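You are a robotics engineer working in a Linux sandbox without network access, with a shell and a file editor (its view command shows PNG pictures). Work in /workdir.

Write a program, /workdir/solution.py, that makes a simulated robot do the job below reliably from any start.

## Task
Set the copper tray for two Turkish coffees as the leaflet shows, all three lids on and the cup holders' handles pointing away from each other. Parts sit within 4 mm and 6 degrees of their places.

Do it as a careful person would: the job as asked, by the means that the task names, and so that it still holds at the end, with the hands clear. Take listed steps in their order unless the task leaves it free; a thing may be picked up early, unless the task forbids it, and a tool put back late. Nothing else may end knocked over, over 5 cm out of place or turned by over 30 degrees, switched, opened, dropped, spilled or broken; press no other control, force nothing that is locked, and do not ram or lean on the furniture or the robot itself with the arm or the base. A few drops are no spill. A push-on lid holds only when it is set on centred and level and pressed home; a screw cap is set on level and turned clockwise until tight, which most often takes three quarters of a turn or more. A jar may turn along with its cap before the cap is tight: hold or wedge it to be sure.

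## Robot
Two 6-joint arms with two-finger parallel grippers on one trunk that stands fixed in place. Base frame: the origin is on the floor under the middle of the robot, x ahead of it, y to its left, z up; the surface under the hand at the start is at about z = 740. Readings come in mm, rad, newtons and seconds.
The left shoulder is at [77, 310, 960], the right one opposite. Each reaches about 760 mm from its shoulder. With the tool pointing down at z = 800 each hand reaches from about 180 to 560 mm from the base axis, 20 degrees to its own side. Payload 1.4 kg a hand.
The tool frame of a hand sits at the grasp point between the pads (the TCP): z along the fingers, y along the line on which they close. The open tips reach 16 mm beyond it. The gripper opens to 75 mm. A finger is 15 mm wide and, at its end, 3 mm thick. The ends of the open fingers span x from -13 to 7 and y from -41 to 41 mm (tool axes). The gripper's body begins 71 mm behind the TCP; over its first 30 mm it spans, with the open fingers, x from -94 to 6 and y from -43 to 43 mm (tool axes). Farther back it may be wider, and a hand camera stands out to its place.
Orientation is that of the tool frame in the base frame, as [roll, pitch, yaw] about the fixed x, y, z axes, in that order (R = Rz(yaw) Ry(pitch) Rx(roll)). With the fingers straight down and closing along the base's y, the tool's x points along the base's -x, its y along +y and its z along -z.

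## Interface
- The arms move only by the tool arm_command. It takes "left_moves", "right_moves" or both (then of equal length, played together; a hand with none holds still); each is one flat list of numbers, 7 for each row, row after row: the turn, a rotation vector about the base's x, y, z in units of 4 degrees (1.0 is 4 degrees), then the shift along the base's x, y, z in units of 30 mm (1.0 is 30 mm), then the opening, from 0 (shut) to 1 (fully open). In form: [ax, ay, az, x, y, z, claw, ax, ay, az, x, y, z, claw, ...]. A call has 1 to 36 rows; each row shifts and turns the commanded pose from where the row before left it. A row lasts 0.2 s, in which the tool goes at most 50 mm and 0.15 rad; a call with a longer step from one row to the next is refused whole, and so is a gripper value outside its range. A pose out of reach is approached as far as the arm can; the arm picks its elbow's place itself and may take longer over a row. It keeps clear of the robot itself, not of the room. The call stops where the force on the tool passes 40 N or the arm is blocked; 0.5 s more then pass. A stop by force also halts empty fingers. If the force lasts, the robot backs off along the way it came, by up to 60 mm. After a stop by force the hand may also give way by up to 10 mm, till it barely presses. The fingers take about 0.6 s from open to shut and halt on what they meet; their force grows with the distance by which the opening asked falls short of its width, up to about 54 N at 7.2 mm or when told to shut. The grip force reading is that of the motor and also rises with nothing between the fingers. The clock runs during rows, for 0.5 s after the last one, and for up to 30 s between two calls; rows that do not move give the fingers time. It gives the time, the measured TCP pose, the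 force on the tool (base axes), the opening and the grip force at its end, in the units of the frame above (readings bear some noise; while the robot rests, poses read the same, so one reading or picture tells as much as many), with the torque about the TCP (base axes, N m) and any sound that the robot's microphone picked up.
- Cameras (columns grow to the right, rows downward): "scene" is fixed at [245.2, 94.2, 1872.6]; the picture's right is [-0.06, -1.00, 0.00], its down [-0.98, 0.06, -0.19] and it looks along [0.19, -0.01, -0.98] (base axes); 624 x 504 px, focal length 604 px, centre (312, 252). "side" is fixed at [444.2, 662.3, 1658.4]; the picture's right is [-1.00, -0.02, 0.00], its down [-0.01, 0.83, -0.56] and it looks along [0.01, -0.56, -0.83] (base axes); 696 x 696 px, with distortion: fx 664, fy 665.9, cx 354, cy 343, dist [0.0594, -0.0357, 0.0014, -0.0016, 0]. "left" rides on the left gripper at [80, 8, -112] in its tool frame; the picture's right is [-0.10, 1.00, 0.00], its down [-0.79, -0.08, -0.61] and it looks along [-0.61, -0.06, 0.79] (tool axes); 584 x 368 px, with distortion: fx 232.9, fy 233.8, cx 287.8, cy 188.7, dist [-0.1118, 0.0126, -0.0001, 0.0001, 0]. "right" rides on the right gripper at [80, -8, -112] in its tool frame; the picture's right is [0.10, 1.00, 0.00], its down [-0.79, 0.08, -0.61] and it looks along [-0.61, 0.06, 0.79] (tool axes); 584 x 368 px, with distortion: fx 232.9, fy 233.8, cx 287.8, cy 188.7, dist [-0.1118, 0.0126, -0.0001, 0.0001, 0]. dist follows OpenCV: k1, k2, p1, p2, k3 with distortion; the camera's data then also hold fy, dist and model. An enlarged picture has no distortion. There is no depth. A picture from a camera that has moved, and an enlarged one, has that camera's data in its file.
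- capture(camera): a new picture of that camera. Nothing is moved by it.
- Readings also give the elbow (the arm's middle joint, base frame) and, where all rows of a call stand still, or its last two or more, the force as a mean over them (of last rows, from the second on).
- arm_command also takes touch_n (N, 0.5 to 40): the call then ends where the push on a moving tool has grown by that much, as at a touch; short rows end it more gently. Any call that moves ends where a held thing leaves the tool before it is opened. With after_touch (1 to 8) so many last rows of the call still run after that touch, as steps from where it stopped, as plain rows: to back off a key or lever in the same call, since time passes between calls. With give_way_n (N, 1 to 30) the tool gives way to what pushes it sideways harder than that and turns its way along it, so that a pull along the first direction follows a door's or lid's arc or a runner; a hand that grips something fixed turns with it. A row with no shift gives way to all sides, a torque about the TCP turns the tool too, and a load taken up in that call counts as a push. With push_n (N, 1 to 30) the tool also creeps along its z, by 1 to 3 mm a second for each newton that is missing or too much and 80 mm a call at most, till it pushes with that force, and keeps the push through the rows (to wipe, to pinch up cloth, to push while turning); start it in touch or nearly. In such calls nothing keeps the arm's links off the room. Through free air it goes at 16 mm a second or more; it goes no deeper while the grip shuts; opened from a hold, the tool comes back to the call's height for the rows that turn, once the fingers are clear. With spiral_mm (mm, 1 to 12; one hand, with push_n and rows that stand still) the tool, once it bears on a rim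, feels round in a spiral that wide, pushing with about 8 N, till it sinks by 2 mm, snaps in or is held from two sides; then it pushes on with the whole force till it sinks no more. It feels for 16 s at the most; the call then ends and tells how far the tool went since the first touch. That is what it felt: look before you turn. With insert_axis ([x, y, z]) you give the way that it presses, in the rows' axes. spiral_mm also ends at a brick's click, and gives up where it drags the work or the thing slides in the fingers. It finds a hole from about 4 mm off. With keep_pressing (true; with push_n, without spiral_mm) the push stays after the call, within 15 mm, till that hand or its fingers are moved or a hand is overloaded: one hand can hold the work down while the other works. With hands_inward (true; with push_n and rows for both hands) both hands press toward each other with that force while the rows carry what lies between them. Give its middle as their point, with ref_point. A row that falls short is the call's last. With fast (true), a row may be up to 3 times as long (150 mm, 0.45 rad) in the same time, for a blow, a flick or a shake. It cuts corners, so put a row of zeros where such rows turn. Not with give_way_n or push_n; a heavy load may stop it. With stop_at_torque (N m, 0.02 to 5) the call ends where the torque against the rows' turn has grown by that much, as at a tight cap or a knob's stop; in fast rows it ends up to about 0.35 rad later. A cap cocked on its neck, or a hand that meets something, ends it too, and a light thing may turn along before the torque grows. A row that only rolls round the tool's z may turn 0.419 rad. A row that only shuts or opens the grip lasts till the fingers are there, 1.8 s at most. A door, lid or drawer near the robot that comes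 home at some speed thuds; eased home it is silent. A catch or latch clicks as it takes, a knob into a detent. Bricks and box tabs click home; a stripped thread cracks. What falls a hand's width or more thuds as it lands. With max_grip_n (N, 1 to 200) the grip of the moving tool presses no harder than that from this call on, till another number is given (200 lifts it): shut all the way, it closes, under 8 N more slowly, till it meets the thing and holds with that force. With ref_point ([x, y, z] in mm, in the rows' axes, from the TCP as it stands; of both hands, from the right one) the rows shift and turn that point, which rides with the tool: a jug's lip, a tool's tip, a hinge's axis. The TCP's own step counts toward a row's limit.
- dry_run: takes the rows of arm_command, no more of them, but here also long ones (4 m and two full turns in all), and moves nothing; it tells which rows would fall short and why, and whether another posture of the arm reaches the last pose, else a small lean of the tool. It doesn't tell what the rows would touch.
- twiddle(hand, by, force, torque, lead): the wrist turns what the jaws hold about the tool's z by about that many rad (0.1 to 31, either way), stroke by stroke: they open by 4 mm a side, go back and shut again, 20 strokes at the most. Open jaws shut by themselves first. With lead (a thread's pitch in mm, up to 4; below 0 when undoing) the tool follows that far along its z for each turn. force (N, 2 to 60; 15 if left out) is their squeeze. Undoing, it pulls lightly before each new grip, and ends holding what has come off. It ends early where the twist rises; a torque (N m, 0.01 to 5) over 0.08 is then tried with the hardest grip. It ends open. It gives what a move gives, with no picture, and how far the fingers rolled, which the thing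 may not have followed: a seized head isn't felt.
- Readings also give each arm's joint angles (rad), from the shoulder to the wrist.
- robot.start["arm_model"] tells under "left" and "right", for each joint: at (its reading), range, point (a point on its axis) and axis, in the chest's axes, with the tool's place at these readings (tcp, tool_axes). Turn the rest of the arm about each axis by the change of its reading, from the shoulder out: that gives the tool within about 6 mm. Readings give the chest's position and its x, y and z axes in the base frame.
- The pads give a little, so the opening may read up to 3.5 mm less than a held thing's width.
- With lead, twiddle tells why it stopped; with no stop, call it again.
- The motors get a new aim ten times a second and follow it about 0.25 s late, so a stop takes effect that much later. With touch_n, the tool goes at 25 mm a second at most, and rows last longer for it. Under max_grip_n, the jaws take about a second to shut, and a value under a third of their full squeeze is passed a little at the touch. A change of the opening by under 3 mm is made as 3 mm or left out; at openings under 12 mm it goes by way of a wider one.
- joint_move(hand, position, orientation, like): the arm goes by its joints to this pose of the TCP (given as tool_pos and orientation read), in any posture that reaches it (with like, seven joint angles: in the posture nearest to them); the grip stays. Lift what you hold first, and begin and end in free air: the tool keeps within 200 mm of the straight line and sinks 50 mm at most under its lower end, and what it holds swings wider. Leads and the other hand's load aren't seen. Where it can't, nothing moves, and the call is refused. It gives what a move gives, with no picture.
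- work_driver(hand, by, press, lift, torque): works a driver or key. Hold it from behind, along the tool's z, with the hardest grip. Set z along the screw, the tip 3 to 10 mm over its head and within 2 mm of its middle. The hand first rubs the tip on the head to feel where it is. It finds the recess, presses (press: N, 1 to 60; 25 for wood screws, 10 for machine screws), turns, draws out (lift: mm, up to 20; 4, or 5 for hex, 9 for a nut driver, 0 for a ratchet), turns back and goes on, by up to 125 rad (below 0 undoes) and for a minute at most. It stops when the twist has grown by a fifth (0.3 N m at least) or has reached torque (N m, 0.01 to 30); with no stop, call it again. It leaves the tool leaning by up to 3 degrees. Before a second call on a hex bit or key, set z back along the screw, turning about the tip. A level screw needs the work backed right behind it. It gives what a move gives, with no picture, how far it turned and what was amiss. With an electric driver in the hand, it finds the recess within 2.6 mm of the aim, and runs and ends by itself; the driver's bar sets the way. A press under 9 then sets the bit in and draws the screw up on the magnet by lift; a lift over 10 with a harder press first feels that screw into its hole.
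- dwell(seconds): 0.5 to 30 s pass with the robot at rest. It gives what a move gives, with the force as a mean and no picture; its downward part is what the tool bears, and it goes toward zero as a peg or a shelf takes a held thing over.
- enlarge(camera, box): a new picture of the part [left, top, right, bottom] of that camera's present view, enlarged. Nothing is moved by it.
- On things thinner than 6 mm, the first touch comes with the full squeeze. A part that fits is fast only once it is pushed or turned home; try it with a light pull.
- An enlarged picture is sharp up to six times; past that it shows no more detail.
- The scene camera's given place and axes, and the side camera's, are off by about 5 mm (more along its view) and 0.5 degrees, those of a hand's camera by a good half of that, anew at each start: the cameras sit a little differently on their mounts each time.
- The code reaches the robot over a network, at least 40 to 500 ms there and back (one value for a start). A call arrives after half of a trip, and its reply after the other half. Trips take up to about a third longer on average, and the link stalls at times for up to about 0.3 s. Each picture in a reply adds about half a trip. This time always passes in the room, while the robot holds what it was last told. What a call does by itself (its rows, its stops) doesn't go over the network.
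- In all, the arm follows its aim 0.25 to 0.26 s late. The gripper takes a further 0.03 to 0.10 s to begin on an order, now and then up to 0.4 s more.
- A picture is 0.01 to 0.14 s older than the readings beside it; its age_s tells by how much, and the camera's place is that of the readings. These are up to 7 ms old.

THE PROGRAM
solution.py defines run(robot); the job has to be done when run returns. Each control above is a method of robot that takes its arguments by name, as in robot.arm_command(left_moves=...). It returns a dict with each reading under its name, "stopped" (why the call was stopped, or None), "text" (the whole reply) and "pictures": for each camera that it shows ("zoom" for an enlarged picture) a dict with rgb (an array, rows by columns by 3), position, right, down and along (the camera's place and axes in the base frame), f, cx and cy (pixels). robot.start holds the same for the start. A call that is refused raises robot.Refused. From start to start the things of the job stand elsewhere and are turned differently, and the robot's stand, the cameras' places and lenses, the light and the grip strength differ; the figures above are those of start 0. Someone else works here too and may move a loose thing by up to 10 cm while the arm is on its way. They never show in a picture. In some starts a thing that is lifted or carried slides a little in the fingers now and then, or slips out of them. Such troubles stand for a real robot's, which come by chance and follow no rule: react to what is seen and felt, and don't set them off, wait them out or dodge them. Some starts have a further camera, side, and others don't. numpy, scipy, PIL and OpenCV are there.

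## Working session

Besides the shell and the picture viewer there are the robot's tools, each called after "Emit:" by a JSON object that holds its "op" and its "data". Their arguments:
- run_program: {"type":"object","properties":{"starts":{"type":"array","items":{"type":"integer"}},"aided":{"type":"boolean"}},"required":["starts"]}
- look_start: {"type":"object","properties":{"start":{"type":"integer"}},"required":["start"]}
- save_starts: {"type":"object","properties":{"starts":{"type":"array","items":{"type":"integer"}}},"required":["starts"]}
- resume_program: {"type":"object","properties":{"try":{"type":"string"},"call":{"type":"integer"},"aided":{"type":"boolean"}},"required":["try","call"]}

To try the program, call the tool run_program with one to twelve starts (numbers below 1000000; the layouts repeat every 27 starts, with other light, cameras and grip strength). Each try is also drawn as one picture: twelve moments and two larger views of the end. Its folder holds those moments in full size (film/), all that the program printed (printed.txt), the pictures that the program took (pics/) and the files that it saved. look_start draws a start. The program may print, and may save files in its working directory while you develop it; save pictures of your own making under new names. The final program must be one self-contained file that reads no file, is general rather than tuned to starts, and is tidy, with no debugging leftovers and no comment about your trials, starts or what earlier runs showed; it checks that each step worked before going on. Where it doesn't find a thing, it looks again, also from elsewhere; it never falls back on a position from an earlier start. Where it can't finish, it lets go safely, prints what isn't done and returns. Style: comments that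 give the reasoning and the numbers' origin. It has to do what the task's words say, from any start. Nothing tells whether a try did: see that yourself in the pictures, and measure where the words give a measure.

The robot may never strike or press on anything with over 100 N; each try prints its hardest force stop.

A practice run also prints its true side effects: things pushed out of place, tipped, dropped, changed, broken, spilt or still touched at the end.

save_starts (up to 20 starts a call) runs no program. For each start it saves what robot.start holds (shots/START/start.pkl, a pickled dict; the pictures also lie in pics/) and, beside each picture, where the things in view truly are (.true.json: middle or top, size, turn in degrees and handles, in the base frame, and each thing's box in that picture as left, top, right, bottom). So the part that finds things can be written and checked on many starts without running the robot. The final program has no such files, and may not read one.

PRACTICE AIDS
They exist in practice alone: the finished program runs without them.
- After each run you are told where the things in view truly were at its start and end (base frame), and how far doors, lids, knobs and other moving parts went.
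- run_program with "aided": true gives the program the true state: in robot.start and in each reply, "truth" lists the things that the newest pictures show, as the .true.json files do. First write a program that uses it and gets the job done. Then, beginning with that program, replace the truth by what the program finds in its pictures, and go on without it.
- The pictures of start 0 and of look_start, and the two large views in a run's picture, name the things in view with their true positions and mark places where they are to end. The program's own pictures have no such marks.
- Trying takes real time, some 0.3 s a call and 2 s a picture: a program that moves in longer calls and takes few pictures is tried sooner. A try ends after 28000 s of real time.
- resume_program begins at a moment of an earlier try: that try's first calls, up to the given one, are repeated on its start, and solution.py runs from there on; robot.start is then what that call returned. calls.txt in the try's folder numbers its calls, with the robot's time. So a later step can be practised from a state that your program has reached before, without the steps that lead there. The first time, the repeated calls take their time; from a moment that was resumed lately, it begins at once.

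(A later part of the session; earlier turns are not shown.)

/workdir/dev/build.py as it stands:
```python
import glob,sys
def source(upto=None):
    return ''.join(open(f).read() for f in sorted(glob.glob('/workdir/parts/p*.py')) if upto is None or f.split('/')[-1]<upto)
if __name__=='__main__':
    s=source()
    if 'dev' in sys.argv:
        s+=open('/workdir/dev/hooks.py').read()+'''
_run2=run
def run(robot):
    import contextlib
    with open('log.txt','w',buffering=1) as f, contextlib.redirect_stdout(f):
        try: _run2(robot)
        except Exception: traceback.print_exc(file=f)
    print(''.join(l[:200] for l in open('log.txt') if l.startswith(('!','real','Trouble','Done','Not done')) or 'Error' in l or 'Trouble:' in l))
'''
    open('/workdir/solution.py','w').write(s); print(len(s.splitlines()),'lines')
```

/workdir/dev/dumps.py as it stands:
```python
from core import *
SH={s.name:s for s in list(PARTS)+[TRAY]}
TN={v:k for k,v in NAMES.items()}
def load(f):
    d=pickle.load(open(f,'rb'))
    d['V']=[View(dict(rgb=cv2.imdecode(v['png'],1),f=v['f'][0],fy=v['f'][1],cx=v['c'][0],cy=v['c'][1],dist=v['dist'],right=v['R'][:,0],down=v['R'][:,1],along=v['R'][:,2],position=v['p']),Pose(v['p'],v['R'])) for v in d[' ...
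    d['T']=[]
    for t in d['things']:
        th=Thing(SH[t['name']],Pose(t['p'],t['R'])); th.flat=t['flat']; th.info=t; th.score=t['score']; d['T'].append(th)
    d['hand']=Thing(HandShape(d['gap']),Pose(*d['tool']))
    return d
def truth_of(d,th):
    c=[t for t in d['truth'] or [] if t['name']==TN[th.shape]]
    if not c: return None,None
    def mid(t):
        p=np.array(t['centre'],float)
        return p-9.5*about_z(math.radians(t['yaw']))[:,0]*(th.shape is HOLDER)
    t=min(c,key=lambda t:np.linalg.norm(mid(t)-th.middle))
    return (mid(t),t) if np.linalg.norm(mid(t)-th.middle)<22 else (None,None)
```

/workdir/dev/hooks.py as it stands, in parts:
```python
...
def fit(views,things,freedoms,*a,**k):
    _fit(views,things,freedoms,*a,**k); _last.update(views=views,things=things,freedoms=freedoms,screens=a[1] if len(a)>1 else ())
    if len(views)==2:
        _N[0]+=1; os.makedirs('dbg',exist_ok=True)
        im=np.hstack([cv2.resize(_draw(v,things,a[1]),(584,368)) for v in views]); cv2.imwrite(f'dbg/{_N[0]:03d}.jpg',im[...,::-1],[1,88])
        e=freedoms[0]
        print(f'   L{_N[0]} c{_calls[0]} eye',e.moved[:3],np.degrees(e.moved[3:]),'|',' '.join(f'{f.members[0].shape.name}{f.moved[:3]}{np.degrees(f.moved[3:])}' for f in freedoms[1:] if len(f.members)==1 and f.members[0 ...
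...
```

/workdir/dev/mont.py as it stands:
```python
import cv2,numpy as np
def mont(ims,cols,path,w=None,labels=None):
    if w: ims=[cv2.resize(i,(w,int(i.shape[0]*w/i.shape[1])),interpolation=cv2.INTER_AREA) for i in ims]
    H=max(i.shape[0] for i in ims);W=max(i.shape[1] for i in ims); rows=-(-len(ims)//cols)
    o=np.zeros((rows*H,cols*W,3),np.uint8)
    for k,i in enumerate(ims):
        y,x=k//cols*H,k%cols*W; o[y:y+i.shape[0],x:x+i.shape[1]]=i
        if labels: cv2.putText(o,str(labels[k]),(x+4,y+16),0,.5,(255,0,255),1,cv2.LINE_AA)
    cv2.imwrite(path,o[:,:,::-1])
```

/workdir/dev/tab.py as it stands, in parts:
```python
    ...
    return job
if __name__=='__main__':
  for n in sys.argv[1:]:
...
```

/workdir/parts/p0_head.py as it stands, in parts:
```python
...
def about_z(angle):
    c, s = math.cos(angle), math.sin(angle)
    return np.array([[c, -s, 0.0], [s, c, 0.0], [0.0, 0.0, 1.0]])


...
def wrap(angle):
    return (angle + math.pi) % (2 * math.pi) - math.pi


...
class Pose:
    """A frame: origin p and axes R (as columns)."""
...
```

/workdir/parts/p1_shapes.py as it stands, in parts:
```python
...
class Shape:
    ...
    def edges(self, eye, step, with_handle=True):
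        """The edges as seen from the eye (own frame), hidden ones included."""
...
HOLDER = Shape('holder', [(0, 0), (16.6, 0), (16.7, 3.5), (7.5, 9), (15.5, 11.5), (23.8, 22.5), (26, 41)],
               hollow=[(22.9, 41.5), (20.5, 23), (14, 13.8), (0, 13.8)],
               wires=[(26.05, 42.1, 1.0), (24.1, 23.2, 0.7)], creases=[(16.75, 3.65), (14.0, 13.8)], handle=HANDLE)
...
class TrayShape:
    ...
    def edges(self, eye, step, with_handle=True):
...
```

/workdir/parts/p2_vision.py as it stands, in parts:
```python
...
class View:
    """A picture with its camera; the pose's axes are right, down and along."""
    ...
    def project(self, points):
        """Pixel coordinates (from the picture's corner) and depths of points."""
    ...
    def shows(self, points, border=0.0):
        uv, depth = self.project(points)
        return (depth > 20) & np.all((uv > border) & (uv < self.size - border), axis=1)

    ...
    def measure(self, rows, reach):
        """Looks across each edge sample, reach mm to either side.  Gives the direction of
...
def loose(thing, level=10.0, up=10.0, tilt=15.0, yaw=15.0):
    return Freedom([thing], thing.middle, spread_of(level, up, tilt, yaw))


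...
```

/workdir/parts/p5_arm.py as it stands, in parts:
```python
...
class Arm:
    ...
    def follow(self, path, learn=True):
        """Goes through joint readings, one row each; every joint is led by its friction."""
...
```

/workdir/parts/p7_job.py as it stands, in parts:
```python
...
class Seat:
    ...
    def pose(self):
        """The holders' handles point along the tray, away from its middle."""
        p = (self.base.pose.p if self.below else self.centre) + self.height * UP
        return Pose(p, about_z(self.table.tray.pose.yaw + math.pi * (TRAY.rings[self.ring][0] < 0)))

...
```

View /workdir/pics/a.png

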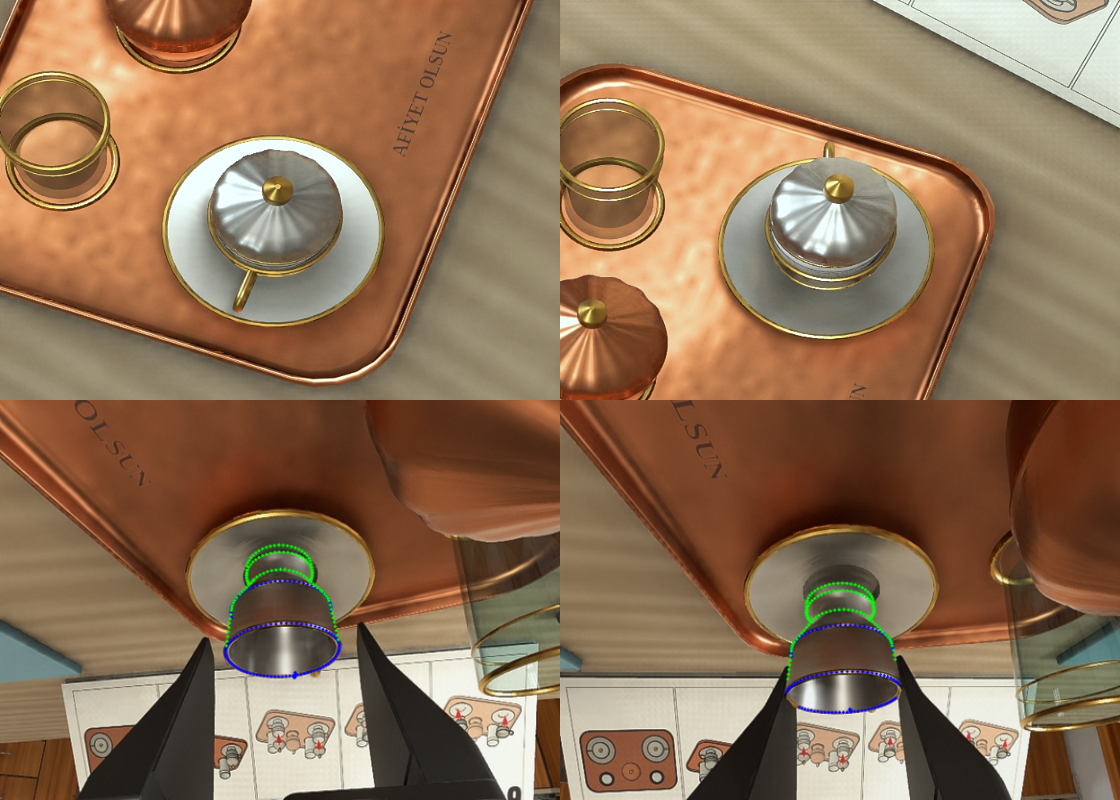

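```bash
cd /workdir/dev; cat > t23.py <<'EOF'
from dumps import *
import json
def curve(view,holder,screens,angles,tol=1.0,base=0.35):
    start,out=holder.pose,[]
    for angle in angles:
        holder.pose=start*Pose(R=about_z(angle))
        rows=holder.edges(view.pose.p,3.0,screens,handle_only=True); rows=rows[view.shows(rows[:,:3],3)]
        if not len(rows): out.append((0,0)); continue
        _,offset,strength,_=view.measure(rows,3.0)
        out.append((((strength*np.exp(-0.5*(offset/tol)**2)).max(axis=1)-base).sum(),len(rows)))
    holder.pose=start
    return np.array(out)
A=np.radians(np.arange(-180,180,2.5))
def report(tag,view,h,screens,true):
    c=curve(view,h,screens,A); d=np.degrees(wrap(A+h.pose.yaw-math.radians(true))); near=np.abs(d)<6
    k=np.argmax(np.where(near,c[:,0],-99)); o=np.argmax(np.where(np.abs(d)>10,c[:,0],-99))
    return f'{tag} true {c[k,0]:.1f}/{c[k,1]:.0f}@{d[k]:.0f} other {c[o,0]:.1f}/{c[o,1]:.0f}@{d[o]:.0f}',c[k,0],c[o,0]
if __name__=='__main__':
  if sys.argv[1]=='scene':
    fs=sorted(glob.glob('/workdir/runs/029_start1/pics/*_zoom.png'),key=lambda f:int(f.split('/')[-1].split('_')[0]))
    for lo,hi,dump,true in ((615,645,132,13),(770,800,158,24),(820,850,179,24),(950,975,209,30),(1000,1030,220,30),(1100,1120,241,30)):
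        d=load(f'/workdir/runs/029_start1/dump/{dump:03d}.pkl'); h=[t for t in d['T'] if t.shape is HOLDER][1]
        T=[t for t in d['T'] if not t.info['held']]
        for f in fs:
            if lo<=int(f.split('/')[-1].split('_')[0])<=hi:
                j=json.load(open(f.replace('.png','.json')))
                if j['position'][2]<1500 or j['f']<2500: continue
                v=View(dict(j,rgb=cv2.imread(f)[...,::-1].copy()))
                if np.linalg.norm(v.project(h.middle)[0][0]-v.size/2)<60:
                    fit([v],[h],[loose(h,2,.01,.01,.01)],[5,3,1.5],T,with_handle=False)
                    print(report(f[-13:],v,h,T,true)[0])
  else:
    R=[]
    for f in sorted(glob.glob('/workdir/runs/02[79]*/dump/*.pkl'))[::3]:
        d=pickle.load(open(f,'rb'))
        if not any(t['name']=='holder' and (t['held'] or t['target']) for t in d['things']): continue
        d=load(f)
        for h in d['T']:
            if h.shape is HOLDER and (h.info['held'] or h.info['target']) and h.tilt<10:
                p,t=truth_of(d,h)
                if t:
                    s,a,b=report(f[14:],d['V'][0],h,[d['hand']]+[x for x in d['T'] if x.info['fitted']],t['yaw']); R.append((a,b))
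                    if b>1.5 or a<0: print(s,flush=True)
    R=np.array(R); print(len(R),np.percentile(R,[0,10,25,50,90,100],axis=0))
EOF
python t23.py scene; timeout 550 python t23.py hand
```

```text
/644_zoom.png true 6.9/24@1 other -6.3/27@-82
/969_zoom.png true 8.4/22@0 other -6.2/27@-97
1021_zoom.png true 6.7/17@1 other -5.1/15@-12
1111_zoom.png true 5.5/12@1 other -3.8/11@-12
027_start22/dump/113.pkl true 5.8/27@0 other 1.6/4@113
029_start1/dump/235.pkl true 13.5/27@0 other 1.9/5@-42
93 [[ 0.   -5.47]
 [ 0.02 -3.96]
 [ 1.5   0.  ]
 [ 6.14  0.  ]
 [13.03  0.51]
 [14.21  1.91]]
```

```bash
cd /workdir/dev; python - <<'EOF'
from core import *
np.set_printoptions(precision=0,suppress=True,linewidth=220,formatter={'float':lambda x:f'{x:4.0f}'})
F=pickle.load(open('/workdir/runs/029_start1/follow.pkl','rb'))
for r in F:
    if r['side']==1 and (635<r['c']<700 or 915<r['c']<945):
        goal=r['path'][-1] if r['kind']=='follow' else None
        print(r['c'],r['kind'][0],'L' if r.get('learn') else ' ',f"{r.get('n',0):2d}",'dq',(r['q']-r['q0'])*1e3,'h',r['h'][:5],'aim-q',(r['aim']-r['q'])[:5]*1e3,'sag',r['sag'][:5]*1e3,'miss',(goal-r['q'])[:5]*1e3 if goal is not None else '')
EOF
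```

```text
638 f L 19 dq [1338  767 -557 -219  517 1610] h [   1    1    1   -1    1] aim-q [   2   11   13   -8    6] sag [  -2   -3    3   -5    1] miss [   0    0   -0    4   -3]
641 f L  5 dq [ -18   36   68 -111    1  -21] h [  -1    1    1   -1    1] aim-q [  -4   16    8   -5    7] sag [  -2   -3    3   -3   -1] miss [   2    5   -5    5   -0]
644 f L  6 dq [  -9   29   33  -61    0  -10] h [  -1    1    1   -1    1] aim-q [  -7   11   10   -5    8] sag [  -1   -0    1   -0   -1] miss [  -3   -2   -1    3    1]
647 t    0 dq [  -0   -1    1   -0   -0   -0] h [  -1    1    1   -1    1] aim-q [  -8   12    9   -4    8] sag [  -2   -1    0    1   -0] miss 
648 t    0 dq [  -4    1    3   -4    1   -5] h [  -1    1    1   -1    1] aim-q [  -5   11    6   -0    8] sag [  -3   -1    0    1   -0] miss 
649 f L  1 dq [   0   -1  -27   20    0   -1] h [  -1    0   -1    1    1] aim-q [  -5    1   11   -4    8] sag [  -3   -1    0    1   -0] miss [   1   -0   21  -12   -0]
650 t    0 dq [   2    1   -1    7    1    8] h [   1    0   -1    1    1] aim-q [  -2   -0   12    7    6] sag [  -3   -1   11   -5   -0] miss 
651 t    0 dq [  -3    0    2    4   -0    1] h [  -1    0   -1    1    1] aim-q [  -4   -0   10    7    6] sag [  -3   -1   11   -2   -0] miss 
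652 f L  2 dq [   2    5   22  -20    1    6] h [   0    1    1   -1    1] aim-q [  -1   11    7    1    7] sag [  -2   -1   11   -0   -0] miss [  -0   -1  -14    9   -1]
653 t    0 dq [  -0    6    3   -2   -1    2] h [   0    1    1   -1    1] aim-q [  -1    5    4   -8    8] sag [  -3   -2    4    4   -1] miss 
655 f L  8 dq [  -1  -41  -86  125   -8  -12] h [  -0   -1   -1    1   -1] aim-q [  -3  -31    9   -5   -8] sag [  -3   -2    4    1   -1] miss [   1  -16   15  -13    1]
658 f L 32 dq [ 340   37 -134 -365 -712 -1926] h [   1    1    1   -1   -1] aim-q [   3   -2   31  -25   -4] sag [  -2  -10   11   -5   -0] miss [   1   -6   10  -13    5]
661 f L  6 dq [   8   40   44  -93    7   21] h [   1    1    1   -1    1] aim-q [   4   -2   32  -23    6] sag [  -2  -12   16  -12    2] miss [   2   -3    6   -4   -4]
664 t    0 dq [   1    0   12   -9   -4    1] h [   1    1    1   -1   -1] aim-q [   3   -2   20  -14   -4] sag [  -1  -14   19  -14   -0] miss 
665 t    0 dq [  -0    1   -2   -5    1    3] h [   1    1    1   -1   -1] aim-q [   3   -3   22  -19   -5] sag [  -0  -14   19  -14    0] miss 
668 f    6 dq [   3   11   18  -66  -16    8] h [   1    1    1   -1   -1] aim-q [   3    9   46  -11   12] sag [   0  -14   19  -14    0] miss [  -1    9   17   10   16]
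671 f L  3 dq [  -0  -13   10   39   19  -14] h [   0   -1    1    1    1] aim-q [   1  -46   36   -7    6] sag [   0  -14   19  -14    0] miss [  -1  -19    7   -0   -3]
674 f L  3 dq [   1  -20    2    4   -4   -2] h [   1   -1    1    0   -1] aim-q [   3  -43   44  -18   -6] sag [  -0  -23   22  -14   -1] miss [  -1   -6   11   -5    1]
675 t    0 dq [  -4   -8   17    6   -4   -3] h [  -1   -1    1    1   -1] aim-q [   0  -35   26  -14   -2] sag [  -0  -26   28  -17   -0] miss 
676 t    0 dq [   4    1   -2  -16    5    8] h [   1   -1    1   -1    1] aim-q [   3  -36   29  -22    5] sag [   1  -26   28  -17   -0] miss 
677 t    0 dq [  -2   -2   -7   12    0   -0] h [  -1   -1    1    1    1] aim-q [  -1  -34   36  -24    5] sag [   1  -26   28  -17    0] miss 
680 f    7 dq [  -1   13   45  -78    5    4] h [  -1    1    1   -1    1] aim-q [  -2    7   29  -19    2] sag [   1  -26   28  -22    0] miss [   1   20   -9   10   -5]
683 f L  3 dq [  -4  -13  -23   52  -16  -10] h [  -1   -1   -1    1   -1] aim-q [  -0  -36    3   -2   -1] sag [   1  -26   28  -22    0] miss [   3    4  -15   12    7]
686 f L  1 dq [  -1   -0  -26   20    9    4] h [  -1    1   -1    1    1] aim-q [  -1   -7   17  -12    9] sag [   2  -24   21  -15    4] miss [   1    4    7   -4   -3]
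687 t    0 dq [   4    2   -4    6   -2    2] h [   1    1   -1    1   -1] aim-q [   2  -10   21  -12   -4] sag [   3  -23   24  -17    2] miss 
688 t    0 dq [  -4    0   -1    3   -2   -2] h [  -1    1   -1    1   -1] aim-q [   0  -10   22  -11   -2] sag [   1  -23   24  -17    2] miss 
691 f    8 dq [   3   13   46  -81  -11    7] h [  -1    1    1   -1   -1] aim-q [  -2    5   42  -24    7] sag [   2  -23   24  -16    2] miss [  -2   15    8   -1   12]
694 f L  3 dq [  -0  -25   -5   38   20   -6] h [  -0   -1   -1    1    1] aim-q [   0  -22  -10   14    5] sag [   2  -23   24  -16    2] miss [   0   14  -24   23   -5]
697 t    0 dq [   2    1  -26   13   -6   -0] h [  -0   -1   -1    1   -1] aim-q [  -2  -23   16  -10   -6] sag [   2  -16   12   -5   -1] miss 
698 t    0 dq [  -3   -0   -6   26   -5   -5] h [  -1   -1   -1    1   -1] aim-q [  -0  -23   22   -9   -0] sag [   2  -16   12   -8   -1] miss 
699 t    0 dq [   0    0   -1    2    3    1] h [  -1   -1   -1    1    1] aim-q [  -0  -23   23   -5    6] sag [   2  -16   12  -10   -1] miss 
916 f L 30 dq [2355  560 -113 -870  311  660] h [   1    1    1   -1    1] aim-q [   8    6   12   -0   10] sag [  -0  -13   18  -10    4] miss [   5    5  -16   17   -2]
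919 f L  5 dq [ -10   75  -14  -66  -10  -11] h [  -1    1   -1   -1   -1] aim-q [   1   10   -5   -5   -1] sag [   2  -10   10   -1    3] miss [   3    7   -5    3    4]
922 f L  6 dq [  -9   54  -11  -49   -3   -7] h [  -1    1   -1   -1   -1] aim-q [   1    3    4    0   -1] sag [   4   -7    7    0    5] miss [   2   -4    6    7    2]
925 t    0 dq [   4    1   -2   15    5    0] h [   1    1   -1    1    1] aim-q [   5    2    6    5    9] sag [   5   -9   11    4    6] miss 
927 f L  7 dq [   1  -60  -30   94    5    8] h [   1   -1   -1    1   -0] aim-q [   4  -24   -3    5   -3] sag [   4   -9   11    3    5] miss [  -2   -2   -3   -5   -7]
930 f L 19 dq [-688  251 -626  354 -576 -1142] h [  -1    1    1   -1   -1] aim-q [  -4  -13   59  -31  -10] sag [   3  -10    9    0    2] miss [  -3  -17   40  -25   -4]
933 f L  7 dq [  -3   43   71  -87    8  -23] h [  -1    1    1   -1    1] aim-q [  -4   -8   31  -20    7] sag [   1  -18   29  -12   -0] miss [  -1   -3   -8   -1   -1]
936 f L  2 dq [  -2    2  -42   11   -2   -2] h [  -1   -0   -1   -1    0] aim-q [  -3  -26   48  -29    1] sag [   1  -20   25  -13   -1] miss [   1   -3   33  -11    1]
937 t    0 dq [   1   -1    7   27   -1   -3] h [   1   -0   -1    1    0] aim-q [   3  -25   41  -19    3] sag [   1  -21   40  -18   -0] miss 
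938 t    0 dq [   2    4  -22    2    2    2] h [   1   -0   -1   -1    1] aim-q [   1  -29   63  -37    5] sag [   1  -21   40  -20   -0] miss 
939 t    0 dq [  -2    0   12    8   -1   -3] h [  -1   -0   -1    1    1] aim-q [  -1  -29   51  -20    6] sag [   1  -21   40  -25   -0] miss 
942 t    0 dq [   2   -1   18  -24   -1    1] h [   1   -0   -1   -1    1] aim-q [   3  -28   33  -19    7] sag [   1  -21   40  -25   -0] miss 
943 t    0 dq [  -1    0   -9   -1    2   -2] h [  -1   -0   -1   -1    1] aim-q [  -1  -28   42  -32    4] sag [   1  -21   40  -21   -0] miss 
944 t    0 dq [  -0    3   -1   -2    1    4] h [  -1   -0   -1    1    1] aim-q [  -1  -31   43  -16    4] sag [   1  -21   40  -24   -0] miss 
```

```bash
cd /workdir && wc -l parts/* && ls runs dev && df -h . | tail -1
```

```text
    99 parts/p0_head.py
   304 parts/p1_shapes.py
   274 parts/p2_vision.py
    58 parts/p3_kin.py
   278 parts/p4_table.py
   181 parts/p5_arm.py
   234 parts/p6_plan.py
   533 parts/p7_job.py
  1961 total
dev:
__pycache__
ba.pkl
ba.py
build.py
core.py
dumps.py
dz.py
ed.py
exp1.py
exp2.py
exp3.py
hooks.py
kin.pkl
lib0.py
mk.sh
mont.py
plot.py
puts.py
quick.py
rect.py
refine.py
sh.py
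slides.py
t1.py
t10.py
t11.py
t12.py
t13.py
t14.py
t15.py
t16.py
t17.py
t18.py
t2.py
t20.py
t21.py
t22.py
t23.py
t3.py
t4.py
t5.py
t6.py
t7.py
t8.py
t9.py
tab.py
x0.pkl

runs:
026_start2
026_start3
026_start5
026_start7
027_start0
027_start1
027_start19
027_start22
029_start0
029_start1
029_start15
029_start20
029_start23
029_start9
/dev/vda        252G  5.0G   77G   7% /
```

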